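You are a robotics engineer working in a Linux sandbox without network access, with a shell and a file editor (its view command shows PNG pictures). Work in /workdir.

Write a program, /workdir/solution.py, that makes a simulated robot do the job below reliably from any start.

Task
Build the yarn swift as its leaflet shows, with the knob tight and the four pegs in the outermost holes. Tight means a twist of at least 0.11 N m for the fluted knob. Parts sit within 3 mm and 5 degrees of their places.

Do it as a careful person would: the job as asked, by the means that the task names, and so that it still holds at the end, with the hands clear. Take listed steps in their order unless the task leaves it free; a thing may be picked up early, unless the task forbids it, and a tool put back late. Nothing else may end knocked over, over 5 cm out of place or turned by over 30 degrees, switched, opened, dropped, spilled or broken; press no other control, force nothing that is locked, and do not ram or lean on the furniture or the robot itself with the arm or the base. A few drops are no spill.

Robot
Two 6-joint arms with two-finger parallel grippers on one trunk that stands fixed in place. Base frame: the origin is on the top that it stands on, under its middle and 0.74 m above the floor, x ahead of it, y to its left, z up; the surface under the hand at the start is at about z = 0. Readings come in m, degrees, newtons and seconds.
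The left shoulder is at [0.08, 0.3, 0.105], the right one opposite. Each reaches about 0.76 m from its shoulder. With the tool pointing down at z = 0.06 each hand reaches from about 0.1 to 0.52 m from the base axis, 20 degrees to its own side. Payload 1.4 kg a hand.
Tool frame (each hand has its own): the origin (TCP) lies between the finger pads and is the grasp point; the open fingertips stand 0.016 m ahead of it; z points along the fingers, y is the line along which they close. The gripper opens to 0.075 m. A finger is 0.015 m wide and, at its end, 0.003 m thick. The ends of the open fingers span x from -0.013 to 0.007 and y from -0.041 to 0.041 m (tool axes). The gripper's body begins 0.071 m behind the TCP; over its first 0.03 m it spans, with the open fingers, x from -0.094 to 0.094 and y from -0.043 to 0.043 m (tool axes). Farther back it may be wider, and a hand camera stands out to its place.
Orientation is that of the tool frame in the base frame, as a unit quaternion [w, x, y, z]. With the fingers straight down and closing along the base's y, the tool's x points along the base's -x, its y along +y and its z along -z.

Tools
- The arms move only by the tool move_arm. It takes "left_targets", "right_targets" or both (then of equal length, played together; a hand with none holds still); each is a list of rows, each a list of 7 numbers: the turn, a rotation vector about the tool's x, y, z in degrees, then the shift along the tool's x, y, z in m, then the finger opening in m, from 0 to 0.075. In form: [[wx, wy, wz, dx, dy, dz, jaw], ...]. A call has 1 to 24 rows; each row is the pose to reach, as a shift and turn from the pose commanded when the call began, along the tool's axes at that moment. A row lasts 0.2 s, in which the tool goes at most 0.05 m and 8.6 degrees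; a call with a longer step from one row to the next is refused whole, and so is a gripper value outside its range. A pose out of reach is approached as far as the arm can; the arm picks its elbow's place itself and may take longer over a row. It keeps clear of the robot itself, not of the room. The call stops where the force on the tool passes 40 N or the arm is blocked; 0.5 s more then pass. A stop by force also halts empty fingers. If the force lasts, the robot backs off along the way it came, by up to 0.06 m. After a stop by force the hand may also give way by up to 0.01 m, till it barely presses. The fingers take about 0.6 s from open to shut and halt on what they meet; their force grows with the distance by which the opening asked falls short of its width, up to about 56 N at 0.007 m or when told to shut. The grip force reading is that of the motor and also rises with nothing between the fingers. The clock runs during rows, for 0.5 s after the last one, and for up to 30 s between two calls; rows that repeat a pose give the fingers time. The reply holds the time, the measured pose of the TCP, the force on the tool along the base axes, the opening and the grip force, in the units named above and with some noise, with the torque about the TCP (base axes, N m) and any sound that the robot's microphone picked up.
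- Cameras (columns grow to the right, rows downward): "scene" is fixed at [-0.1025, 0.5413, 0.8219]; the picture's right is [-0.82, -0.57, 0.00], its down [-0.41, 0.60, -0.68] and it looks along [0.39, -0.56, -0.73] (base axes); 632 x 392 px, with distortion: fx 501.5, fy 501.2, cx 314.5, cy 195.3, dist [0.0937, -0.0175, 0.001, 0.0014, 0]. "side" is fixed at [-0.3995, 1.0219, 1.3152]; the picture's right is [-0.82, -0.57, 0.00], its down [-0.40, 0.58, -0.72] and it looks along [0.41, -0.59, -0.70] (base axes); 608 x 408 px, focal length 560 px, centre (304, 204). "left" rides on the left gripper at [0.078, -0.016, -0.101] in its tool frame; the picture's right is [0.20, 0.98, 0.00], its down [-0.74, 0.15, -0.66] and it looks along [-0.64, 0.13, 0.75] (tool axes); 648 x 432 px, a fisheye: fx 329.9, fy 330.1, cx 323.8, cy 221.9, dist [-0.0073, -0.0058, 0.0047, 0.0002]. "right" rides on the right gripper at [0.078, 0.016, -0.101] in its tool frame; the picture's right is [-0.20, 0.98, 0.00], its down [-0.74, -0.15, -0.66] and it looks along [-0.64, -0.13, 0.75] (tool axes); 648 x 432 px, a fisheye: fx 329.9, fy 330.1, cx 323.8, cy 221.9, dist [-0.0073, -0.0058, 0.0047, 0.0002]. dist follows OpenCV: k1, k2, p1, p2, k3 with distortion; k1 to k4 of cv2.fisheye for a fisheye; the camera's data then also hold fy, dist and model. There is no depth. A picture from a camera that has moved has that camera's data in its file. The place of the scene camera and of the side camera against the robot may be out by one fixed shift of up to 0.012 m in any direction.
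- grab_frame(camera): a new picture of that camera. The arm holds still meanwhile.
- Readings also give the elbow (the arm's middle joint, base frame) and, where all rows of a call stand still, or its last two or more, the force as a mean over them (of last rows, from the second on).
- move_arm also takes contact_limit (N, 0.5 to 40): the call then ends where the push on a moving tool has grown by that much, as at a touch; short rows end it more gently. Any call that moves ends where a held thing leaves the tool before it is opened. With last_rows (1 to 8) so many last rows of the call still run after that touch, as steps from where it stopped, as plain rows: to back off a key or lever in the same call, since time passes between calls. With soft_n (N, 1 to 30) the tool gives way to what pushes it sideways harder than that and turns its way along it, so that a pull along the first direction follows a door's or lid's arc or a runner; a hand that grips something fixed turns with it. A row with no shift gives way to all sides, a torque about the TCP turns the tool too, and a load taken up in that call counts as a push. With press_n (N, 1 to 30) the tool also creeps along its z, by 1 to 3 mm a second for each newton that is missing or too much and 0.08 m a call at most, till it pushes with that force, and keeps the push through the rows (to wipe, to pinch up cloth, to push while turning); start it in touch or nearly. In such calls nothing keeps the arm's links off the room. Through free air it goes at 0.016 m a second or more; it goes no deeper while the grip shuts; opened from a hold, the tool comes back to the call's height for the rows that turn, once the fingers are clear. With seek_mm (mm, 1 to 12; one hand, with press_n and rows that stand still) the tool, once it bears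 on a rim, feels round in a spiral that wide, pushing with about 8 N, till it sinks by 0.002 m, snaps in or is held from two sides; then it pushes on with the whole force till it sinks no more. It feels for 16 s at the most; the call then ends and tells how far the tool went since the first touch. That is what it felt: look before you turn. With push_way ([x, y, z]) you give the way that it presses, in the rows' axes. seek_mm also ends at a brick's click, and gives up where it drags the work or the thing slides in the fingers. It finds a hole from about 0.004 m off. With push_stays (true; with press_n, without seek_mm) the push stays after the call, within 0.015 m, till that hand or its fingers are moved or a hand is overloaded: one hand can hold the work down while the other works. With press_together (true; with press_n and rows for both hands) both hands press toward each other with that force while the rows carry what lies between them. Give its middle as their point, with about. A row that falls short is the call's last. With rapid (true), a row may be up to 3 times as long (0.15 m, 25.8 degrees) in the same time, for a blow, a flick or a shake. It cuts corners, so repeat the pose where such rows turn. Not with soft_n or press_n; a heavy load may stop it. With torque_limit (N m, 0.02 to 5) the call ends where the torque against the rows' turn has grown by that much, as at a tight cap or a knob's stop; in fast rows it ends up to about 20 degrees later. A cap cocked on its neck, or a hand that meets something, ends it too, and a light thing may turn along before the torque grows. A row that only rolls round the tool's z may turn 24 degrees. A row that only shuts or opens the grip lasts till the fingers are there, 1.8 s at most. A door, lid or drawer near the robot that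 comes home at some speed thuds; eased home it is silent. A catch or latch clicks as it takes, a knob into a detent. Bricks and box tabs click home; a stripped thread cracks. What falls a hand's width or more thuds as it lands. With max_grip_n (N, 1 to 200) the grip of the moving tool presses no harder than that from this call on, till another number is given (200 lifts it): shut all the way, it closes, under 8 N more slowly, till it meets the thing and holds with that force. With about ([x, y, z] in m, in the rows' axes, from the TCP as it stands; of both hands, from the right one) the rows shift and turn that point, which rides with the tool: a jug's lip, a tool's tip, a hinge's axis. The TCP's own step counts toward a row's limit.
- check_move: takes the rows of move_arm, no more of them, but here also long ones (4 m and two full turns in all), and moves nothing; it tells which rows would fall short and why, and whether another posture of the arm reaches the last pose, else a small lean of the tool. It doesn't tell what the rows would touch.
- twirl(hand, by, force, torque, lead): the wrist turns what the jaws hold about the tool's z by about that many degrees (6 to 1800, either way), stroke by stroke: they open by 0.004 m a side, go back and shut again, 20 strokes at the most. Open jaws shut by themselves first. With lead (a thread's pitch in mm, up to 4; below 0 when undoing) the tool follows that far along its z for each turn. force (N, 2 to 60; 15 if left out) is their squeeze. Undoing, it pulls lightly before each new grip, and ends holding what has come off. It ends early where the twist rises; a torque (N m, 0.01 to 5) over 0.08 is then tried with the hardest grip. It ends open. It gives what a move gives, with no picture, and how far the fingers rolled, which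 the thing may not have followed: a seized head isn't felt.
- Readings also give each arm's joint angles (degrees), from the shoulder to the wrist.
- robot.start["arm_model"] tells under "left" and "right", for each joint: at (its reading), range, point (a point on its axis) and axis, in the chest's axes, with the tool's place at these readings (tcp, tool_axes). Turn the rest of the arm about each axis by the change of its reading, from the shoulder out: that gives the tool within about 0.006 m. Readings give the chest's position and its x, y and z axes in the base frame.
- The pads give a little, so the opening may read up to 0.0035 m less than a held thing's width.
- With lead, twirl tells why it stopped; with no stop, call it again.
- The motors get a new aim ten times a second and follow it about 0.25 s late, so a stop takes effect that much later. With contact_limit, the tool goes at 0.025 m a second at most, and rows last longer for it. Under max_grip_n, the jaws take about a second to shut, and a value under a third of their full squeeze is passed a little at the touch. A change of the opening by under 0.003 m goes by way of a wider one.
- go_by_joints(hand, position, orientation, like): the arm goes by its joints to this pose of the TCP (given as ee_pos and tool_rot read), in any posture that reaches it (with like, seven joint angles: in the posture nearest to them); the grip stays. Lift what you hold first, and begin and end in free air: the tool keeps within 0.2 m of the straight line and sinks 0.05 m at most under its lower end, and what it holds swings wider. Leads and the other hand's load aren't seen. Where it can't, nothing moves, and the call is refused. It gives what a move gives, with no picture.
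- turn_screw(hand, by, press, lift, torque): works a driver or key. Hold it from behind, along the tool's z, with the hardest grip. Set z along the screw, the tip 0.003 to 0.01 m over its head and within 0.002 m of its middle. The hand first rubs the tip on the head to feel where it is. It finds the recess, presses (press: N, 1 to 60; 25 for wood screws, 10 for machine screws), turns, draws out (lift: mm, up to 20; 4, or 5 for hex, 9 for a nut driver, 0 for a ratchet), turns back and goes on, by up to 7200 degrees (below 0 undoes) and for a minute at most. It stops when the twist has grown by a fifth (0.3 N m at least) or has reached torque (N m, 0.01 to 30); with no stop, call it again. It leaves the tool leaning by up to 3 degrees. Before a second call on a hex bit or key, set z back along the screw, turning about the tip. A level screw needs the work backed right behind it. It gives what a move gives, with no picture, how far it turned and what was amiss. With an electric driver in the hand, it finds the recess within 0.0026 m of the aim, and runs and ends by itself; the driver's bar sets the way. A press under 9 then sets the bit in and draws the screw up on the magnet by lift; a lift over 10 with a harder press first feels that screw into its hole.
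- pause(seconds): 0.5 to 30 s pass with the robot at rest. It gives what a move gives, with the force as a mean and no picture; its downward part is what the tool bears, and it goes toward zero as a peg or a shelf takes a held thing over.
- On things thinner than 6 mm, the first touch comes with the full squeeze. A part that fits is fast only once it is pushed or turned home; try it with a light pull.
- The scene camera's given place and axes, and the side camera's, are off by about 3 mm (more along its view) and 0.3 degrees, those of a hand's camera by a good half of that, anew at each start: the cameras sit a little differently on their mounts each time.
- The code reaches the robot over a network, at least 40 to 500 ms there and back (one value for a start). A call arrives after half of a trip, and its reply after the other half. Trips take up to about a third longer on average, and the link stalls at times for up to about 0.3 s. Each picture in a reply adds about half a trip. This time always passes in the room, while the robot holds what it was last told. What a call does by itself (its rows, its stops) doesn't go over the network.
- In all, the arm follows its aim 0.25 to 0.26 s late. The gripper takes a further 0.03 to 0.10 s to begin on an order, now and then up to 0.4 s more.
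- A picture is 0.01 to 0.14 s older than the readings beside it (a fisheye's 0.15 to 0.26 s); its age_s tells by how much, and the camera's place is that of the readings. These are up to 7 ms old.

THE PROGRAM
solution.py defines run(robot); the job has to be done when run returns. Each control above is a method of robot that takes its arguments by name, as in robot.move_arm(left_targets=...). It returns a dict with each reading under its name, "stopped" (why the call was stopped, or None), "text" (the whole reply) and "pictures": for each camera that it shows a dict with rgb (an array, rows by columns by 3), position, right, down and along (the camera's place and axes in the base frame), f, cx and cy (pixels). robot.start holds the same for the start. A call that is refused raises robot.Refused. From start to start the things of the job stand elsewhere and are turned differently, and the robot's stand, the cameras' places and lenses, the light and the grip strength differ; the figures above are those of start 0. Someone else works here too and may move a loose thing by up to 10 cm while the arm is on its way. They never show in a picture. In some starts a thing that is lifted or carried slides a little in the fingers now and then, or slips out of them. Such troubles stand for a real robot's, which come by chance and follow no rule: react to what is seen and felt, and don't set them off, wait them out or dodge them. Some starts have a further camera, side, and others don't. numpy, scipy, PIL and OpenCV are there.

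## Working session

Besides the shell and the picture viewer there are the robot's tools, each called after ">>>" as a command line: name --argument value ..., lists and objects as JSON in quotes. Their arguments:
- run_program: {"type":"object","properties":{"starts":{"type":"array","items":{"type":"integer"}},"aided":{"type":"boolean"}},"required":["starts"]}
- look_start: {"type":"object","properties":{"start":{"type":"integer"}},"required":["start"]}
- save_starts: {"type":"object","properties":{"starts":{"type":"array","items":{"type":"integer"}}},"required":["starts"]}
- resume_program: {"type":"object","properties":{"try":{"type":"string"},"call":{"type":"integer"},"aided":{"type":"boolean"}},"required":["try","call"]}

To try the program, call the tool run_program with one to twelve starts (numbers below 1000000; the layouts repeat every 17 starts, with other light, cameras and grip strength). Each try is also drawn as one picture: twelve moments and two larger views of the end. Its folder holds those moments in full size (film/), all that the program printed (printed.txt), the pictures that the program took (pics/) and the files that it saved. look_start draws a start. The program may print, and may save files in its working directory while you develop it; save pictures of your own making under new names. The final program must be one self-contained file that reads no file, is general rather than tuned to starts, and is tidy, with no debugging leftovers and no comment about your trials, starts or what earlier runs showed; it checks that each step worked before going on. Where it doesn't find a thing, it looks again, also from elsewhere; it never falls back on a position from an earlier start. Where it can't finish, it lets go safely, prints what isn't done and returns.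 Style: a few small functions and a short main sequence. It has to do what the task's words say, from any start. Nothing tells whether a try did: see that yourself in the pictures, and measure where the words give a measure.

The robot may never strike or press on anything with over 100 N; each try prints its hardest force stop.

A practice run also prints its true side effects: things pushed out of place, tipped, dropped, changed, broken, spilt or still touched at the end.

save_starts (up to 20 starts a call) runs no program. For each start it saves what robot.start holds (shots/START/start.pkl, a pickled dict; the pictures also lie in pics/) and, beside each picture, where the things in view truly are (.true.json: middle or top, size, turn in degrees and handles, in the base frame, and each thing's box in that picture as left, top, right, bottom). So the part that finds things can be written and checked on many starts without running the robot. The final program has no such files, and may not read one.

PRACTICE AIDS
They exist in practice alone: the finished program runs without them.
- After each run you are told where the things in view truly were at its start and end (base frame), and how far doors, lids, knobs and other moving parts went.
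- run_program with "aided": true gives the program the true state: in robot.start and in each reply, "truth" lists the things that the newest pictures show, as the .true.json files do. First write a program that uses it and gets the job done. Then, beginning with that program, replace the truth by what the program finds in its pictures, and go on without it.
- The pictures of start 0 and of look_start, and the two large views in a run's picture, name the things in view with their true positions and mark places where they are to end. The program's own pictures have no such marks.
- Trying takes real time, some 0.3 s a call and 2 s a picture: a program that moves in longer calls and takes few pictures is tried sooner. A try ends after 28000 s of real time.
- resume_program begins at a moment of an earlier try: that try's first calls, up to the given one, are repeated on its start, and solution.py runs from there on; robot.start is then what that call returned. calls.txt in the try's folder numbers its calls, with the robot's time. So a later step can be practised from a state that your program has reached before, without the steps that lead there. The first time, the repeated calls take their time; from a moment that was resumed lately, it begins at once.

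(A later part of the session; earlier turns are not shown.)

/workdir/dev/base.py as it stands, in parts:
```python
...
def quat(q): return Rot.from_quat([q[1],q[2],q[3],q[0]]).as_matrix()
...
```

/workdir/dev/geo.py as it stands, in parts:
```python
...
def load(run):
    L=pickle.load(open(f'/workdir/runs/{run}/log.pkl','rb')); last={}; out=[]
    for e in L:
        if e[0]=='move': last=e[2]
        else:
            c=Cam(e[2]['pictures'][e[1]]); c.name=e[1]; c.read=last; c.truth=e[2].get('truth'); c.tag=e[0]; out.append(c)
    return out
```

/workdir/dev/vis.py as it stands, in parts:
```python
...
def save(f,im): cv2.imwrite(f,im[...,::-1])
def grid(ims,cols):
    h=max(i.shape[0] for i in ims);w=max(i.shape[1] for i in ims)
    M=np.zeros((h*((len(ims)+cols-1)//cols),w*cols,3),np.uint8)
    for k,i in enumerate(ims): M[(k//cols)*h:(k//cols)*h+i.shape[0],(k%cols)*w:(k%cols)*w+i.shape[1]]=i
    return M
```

View /workdir/pics/m.png

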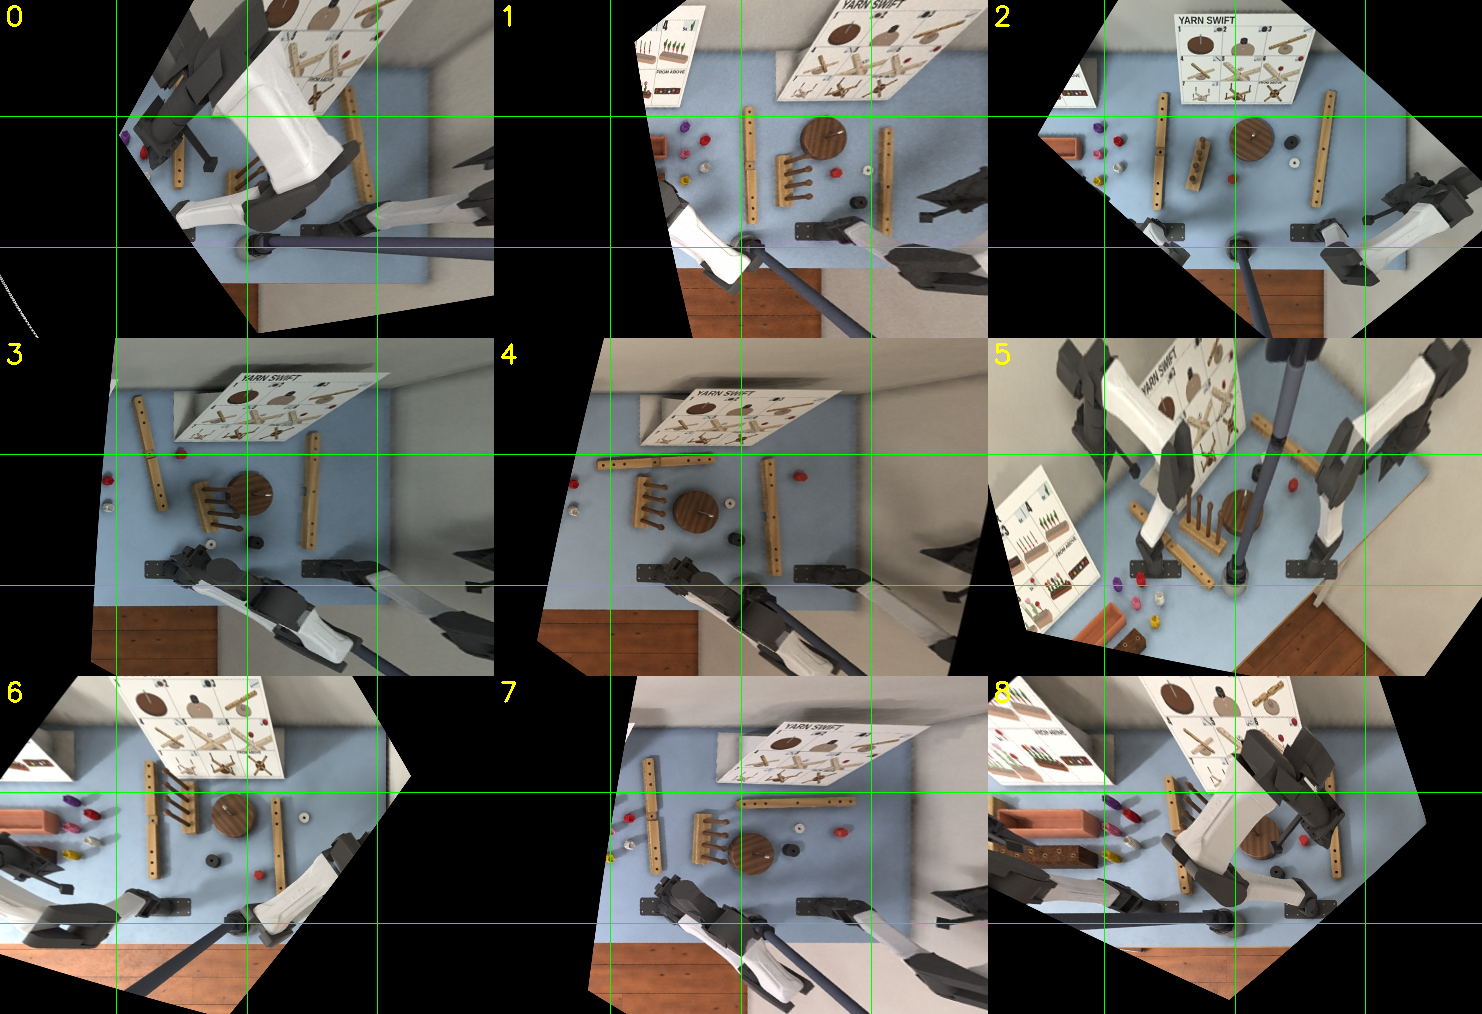

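View /workdir/pics/m2.png

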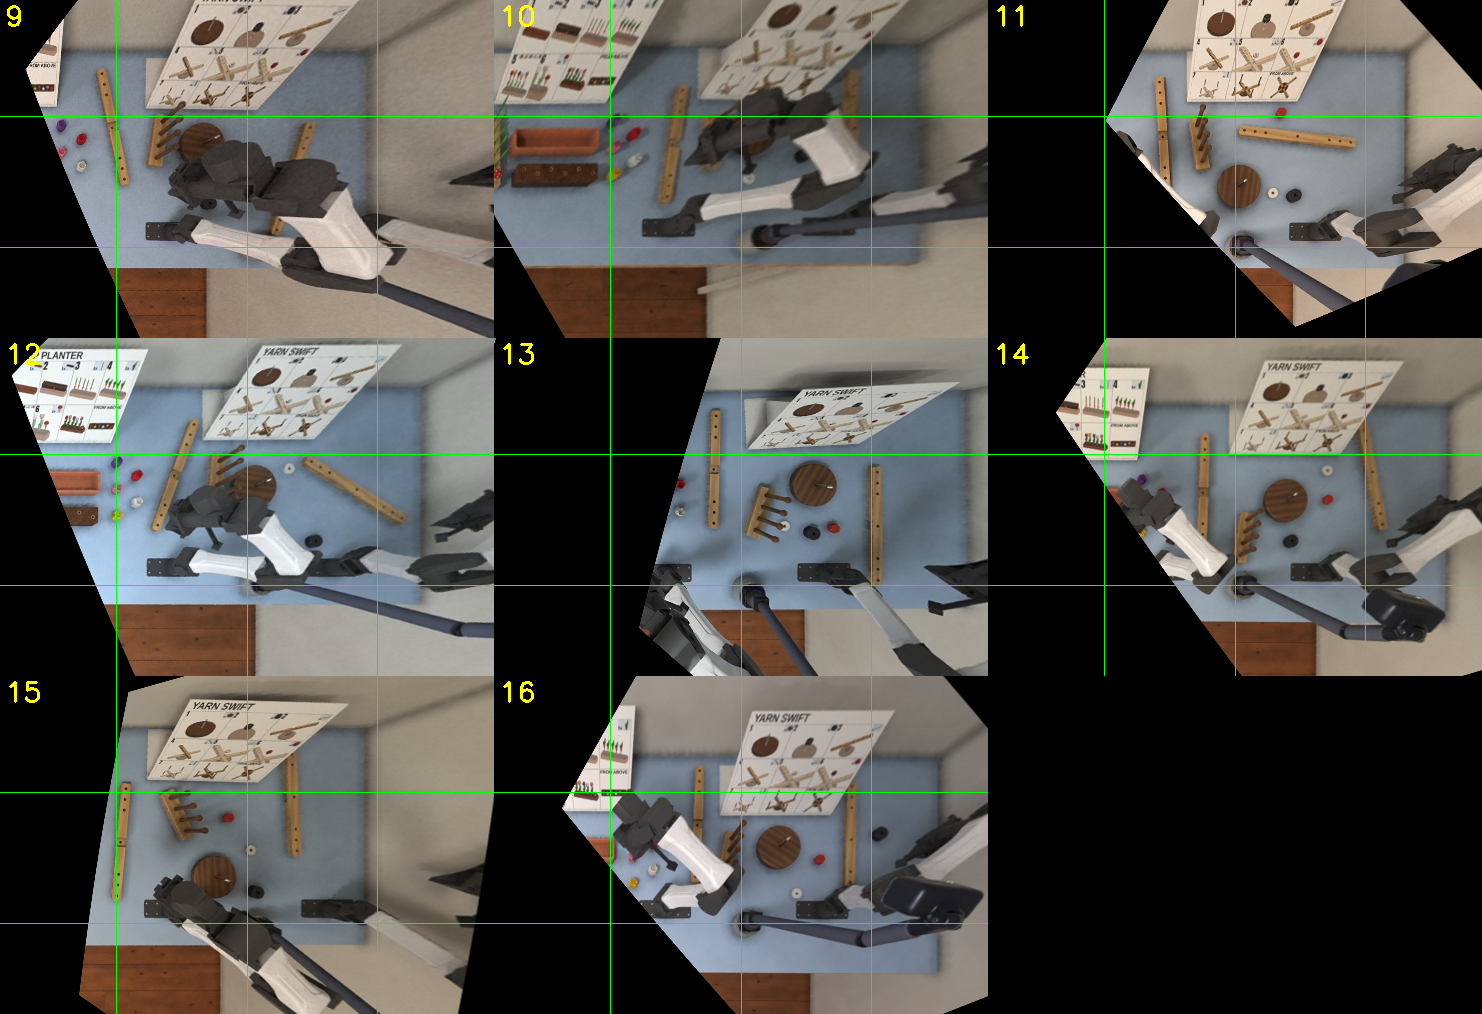

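```bash
cd /workdir/dev; cat > /tmp/a.py <<'E'
import sys; sys.path.insert(0,'/workdir/dev')
from geo import *
import glob
for s in range(17,34):
    run=glob.glob(f'/workdir/runs/01[78]_start{s}')[0]
    L=pickle.load(open(run+'/log.pkl','rb'))
    print(s,{l for e in L for l in e[2]['text'].split('\n') if 'lean' in l or 'hardest' in l})
for s,f in((32,'m'),(22,'m2')):
    C=load(glob.glob(f'/workdir/runs/01[78]_start{s}')[0].split('/')[-1])
    save(f'/workdir/pics/{f}.png',grid([cv2.resize(c.rgb,None,fx=0.62,fy=0.62,interpolation=cv2.INTER_AREA) for c in C[:12]],4))
st=pickle.load(open('/workdir/shots/0/start.pkl','rb')); print(st['arm_model']['left'])
E
python /tmp/a.py
```

```text
17 set()
18 set()
19 set()
20 set()
21 {'the right forearm leant on something, up to 4 N', 'the right forearm leant on something, up to 37 N', 'the right forearm leant on something, up to 6 N', 'the right forearm leant on something, up to 9 N', 'the right forearm leant on something, up to 5 N', 'hardest press of base, trunk or arm so far: 42 N', 'the right forearm leant on something, up to 30 N', 'the right forearm leant on something, up to 43 N'}
22 set()
23 set()
24 set()
25 set()
26 {'the right forearm leant on something, up to 7 N', 'the right forearm leant on something, up to 6 N', 'stops so far: 1, the hardest at 40 N', 'the right forearm leant on something, up to 9 N', 'stops so far: 2, the hardest at 40 N', 'the right forearm leant on something, up to 36 N', 'hardest press of base, trunk or arm so far: 42 N', 'the right forearm leant on something, up to 12 N', 'the right forearm leant on something, up to 8 N', 'stops so far: 3, the hardest at 40 N', 'the right forearm leant on something, up to 44 N', 'stops so far: 4, the hardest at 40 N', 'the right forearm leant on something, up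 to 43 N'}
27 set()
28 set()
29 set()
30 set()
31 set()
32 {'the right forearm leant on something, up to 7 N', 'the right forearm leant on something, up to 6 N', 'the right forearm leant on something, up to 43 N', 'the right forearm leant on something, up to 30 N', 'hardest press of base, trunk or arm so far: 42 N', 'the right forearm leant on something, up to 8 N', 'the right forearm leant on something, up to 39 N', 'hardest press of base, trunk or arm so far: 35 N', 'the right forearm leant on something, up to 9 N'}
33 set()
{'at': [0.34, 25.59, 0.0, 77.69, 77.74, 89.79, 0.34], 'range': [[-148.0, 173.0], [-88.0, 118.0], [0.0, 0.0], [2.0, 175.0], [-88.0, 88.0], [2.0, 178.0], [-118.0, 118.0]], 'point': [[0.06, 0.3, -0.0409], [0.08, 0.2999, 0.0], [0.08, 0.2999, 0.0], [0.194, 0.2992, 0.2381], [0.4463, 0.2977, 0.2403], [0.4844, 0.2975, 0.1656], [0.4443, 0.2976, 0.131]], 'axis': [[0.0, 0.0, -1.0], [0.0059, 1.0, 0.0], [0.0, 0.0, 0.0], [0.0059, 1.0, 0.0], [0.0059, 1.0, 0.0], [0.9998, -0.0059, -0.0178], [0.0178, 0.0036, 0.9998]], 'slides': [False, False, False, False, False, False, False], 'tcp': [0.398, 0.2971, 0.0008], 'tool_axes': [[-0.9998, 0.0, 0.0178], [-0.0001, 1.0, -0.0036], [-0.0178, -0.0036, -0.9998]]}
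```

View /workdir/pics/m.png

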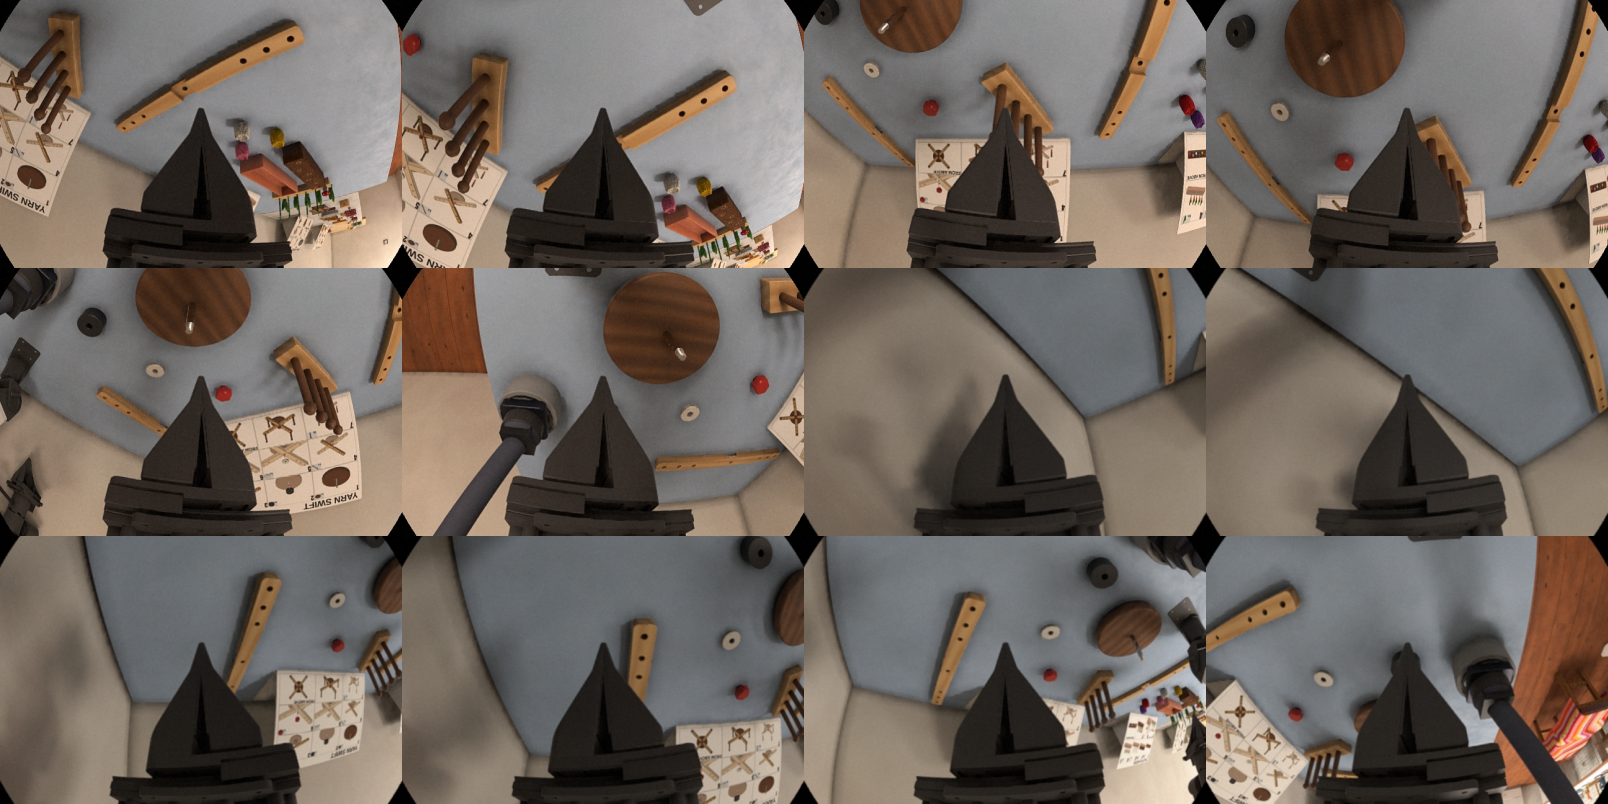

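View /workdir/pics/m2.png

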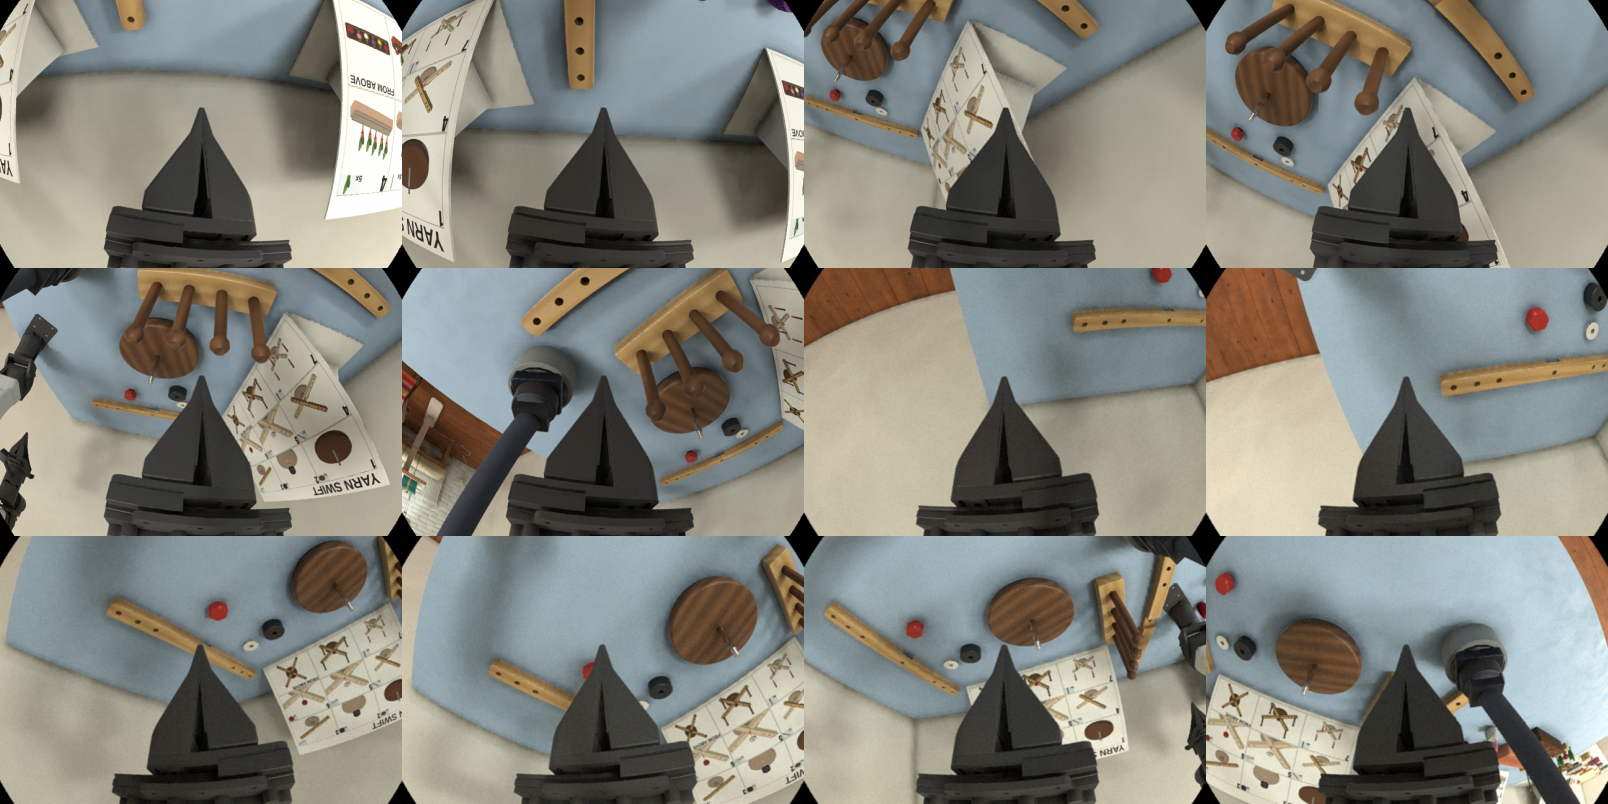

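```bash
mkdir -p /workdir/dev/src; cd /workdir/dev; df -h /workdir | tail -1; du -sh /workdir/runs; cat > /tmp/a.py <<'E'
import sys; sys.path.insert(0,'/workdir/dev')
from geo import *
import glob
for s in range(17,34):
    C=load(glob.glob(f'/workdir/runs/01[78]_start{s}')[0].split('/')[-1])
    out=[]
    for c in C[:12]:
        L=np.log(cv2.GaussianBlur(c.rgb.astype(np.float32),(0,0),1.5)[::3,::3]+8).reshape(-1,3)
        L=L[L[:,1]>np.log(60)]
        b=L[:,2]-L[:,0]; m=b>np.percentile(b,92)-0.1
        t=np.median(L[m],0); out.append((t[0]-t[1],t[1]-t[2],np.exp(t[1])))
    o=np.array(out)
    print(s,o[:6].mean(0).round(2),o[:6].std(0).round(3),o[6:].mean(0).round(2),o[6:].std(0).round(3))
print({k:v for k,v in C[0].d.items() if k!='rgb'})
for s in range(17,34,4):
    C=load(glob.glob(f'/workdir/runs/01[78]_start{s}')[0].split('/')[-1])
    for c in (C[0],C[3],C[7]):
        p=np.array(c.read[c.name+'_ee_pos']);R=quat(c.read[c.name+'_tool_rot']); print(c.name,R.T@(c.p-p),(R.T@c.R)[:,2],c.f,c.c)
E
python /tmp/a.py; ls /workdir/runs/018_start26/pics | head
```

```text
/dev/vda        252G  2.1G   80G   3% /
613M	/workdir/runs
17 [ -0.23  -0.15 135.68] [0.002 0.002 9.095] [ -0.13  -0.09 133.14] [0.001 0.001 6.21 ]
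18 [ -0.1   -0.12 183.63] [ 0.002  0.002 24.035] [ -0.1   -0.11 153.23] [0.001 0.002 7.545]
19 [ -0.16  -0.11 148.74] [ 0.004  0.003 15.237] [ -0.07  -0.05 153.76] [0.003 0.001 8.526]
20 [ -0.16  -0.1  142.63] [ 0.002  0.002 16.68 ] [ -0.15  -0.1  127.19] [0.002 0.003 4.016]
21 [ -0.08  -0.06 119.06] [ 0.002  0.003 18.558] [ -0.08  -0.05 123.67] [0.002 0.002 7.204]
22 [ -0.11  -0.05 147.08] [0.005 0.002 6.95 ] [ -0.11  -0.03 160.66] [ 0.002  0.005 15.789]
23 [ -0.14  -0.14 147.22] [0.002 0.004 7.768] [ -0.12  -0.1  135.77] [ 0.003  0.006 12.11 ]
24 [ -0.11  -0.11 143.12] [0.004 0.004 8.388] [ -0.17  -0.15 135.36] [ 0.003  0.008 13.886]
25 [ -0.11  -0.11 112.97] [0.004 0.003 5.592] [ -0.08  -0.06 114.76] [0.002 0.006 3.678]
26 [ -0.09  -0.07 134.43] [ 0.002  0.002 20.839] [ -0.16  -0.12 158.28] [0.002 0.001 5.677]
27 [ -0.08  -0.06 126.  ] [ 0.003  0.003 10.917] [ -0.05  -0.03 129.61] [0.003 0.005 8.241]
28 [ -0.06  -0.04 169.29] [ 0.002  0.003 18.5  ] [ -0.03  -0.04 155.38] [0.001 0.002 8.962]
29 [ -0.13  -0.12 151.44] [ 0.006  0.003 16.068] [ -0.12  -0.1  153.47] [ 0.003  0.001 11.267]
30 [ -0.14  -0.13 143.86] [ 0.003  0.005 21.229] [ -0.1   -0.1  119.26] [0.002 0.002 7.371]
31 [ -0.03  -0.04 140.23] [0.003 0.002 8.64 ] [ -0.06  -0.04 110.29] [0.001 0.002 5.047]
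32 [  0.01  -0.01 136.91] [0.001 0.002 9.478] [ -0.04  -0.03 120.5 ] [0.002 0.002 6.628]
33 [ -0.12  -0.11 138.03] [0.004 0.002 8.75 ] [ -0.11  -0.1  135.19] [0.002 0.003 7.28 ]
{'position': array([0.1013, 0.3448, 0.2797]), 'right': array([-0.7229,  0.6881, -0.0621]), 'down': array([0.297 , 0.3906, 0.8714]), 'along': array([ 0.6239,  0.6115, -0.4867]), 'f': 329.9, 'cx': 323.8, 'cy': 221.9, 'fy': 330.1, 'dist': array([-0.0073, -0.0058,  0.0047,  0.0002]), 'model': 'fisheye', 'age_s': 0.218}
left [ 0.0777 -0.0163 -0.1012] [-0.6424  0.1339  0.7546] [329.9 330.1] [323.8 221.9]
left [ 0.0778 -0.0167 -0.1012] [-0.6415  0.1327  0.7555] [329.9 330.1] [323.8 221.9]
right [ 0.0785  0.0161 -0.1009] [-0.6428 -0.132   0.7545] [329.9 330.1] [323.8 221.9]
left [ 0.0781 -0.0144 -0.1013] [-0.6427  0.1268  0.7556] [329.9 330.1] [323.8 221.9]
left [ 0.0784 -0.016  -0.1013] [-0.6428  0.1317  0.7546] [329.9 330.1] [323.8 221.9]
right [ 0.0776  0.0167 -0.1008] [-0.6433 -0.1333  0.7539] [329.9 330.1] [323.8 221.9]
left [ 0.0785 -0.0162 -0.102 ] [-0.6429  0.1324  0.7544] [329.9 330.1] [323.8 221.9]
left [ 0.0782 -0.0168 -0.1013] [-0.6423  0.132   0.755 ] [329.9 330.1] [323.8 221.9]
right [ 0.0787  0.0167 -0.1005] [-0.6434 -0.1327  0.754 ] [329.9 330.1] [323.8 221.9]
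left [ 0.0769 -0.0156 -0.101 ] [-0.6437  0.1316  0.7539] [329.9 330.1] [323.8 221.9]
left [ 0.0772 -0.0158 -0.101 ] [-0.6424  0.1338  0.7546] [329.9 330.1] [323.8 221.9]
right [ 0.0771  0.0159 -0.1008] [-0.6432 -0.1328  0.7541] [329.9 330.1] [323.8 221.9]
left [ 0.078  -0.0163 -0.1018] [-0.6445  0.1332  0.7529] [329.9 330.1] [323.8 221.9]
left [ 0.0777 -0.0173 -0.1011] [-0.6429  0.1349  0.754 ] [329.9 330.1] [323.8 221.9]
right [ 0.0784  0.0163 -0.1008] [-0.6431 -0.1325  0.7543] [329.9 330.1] [323.8 221.9]
000_left.json
000_left.png
000_right.json
000_right.png
000_scene.json
000_scene.png
000_side.json
000_side.png
010_left.json
010_left.png
```

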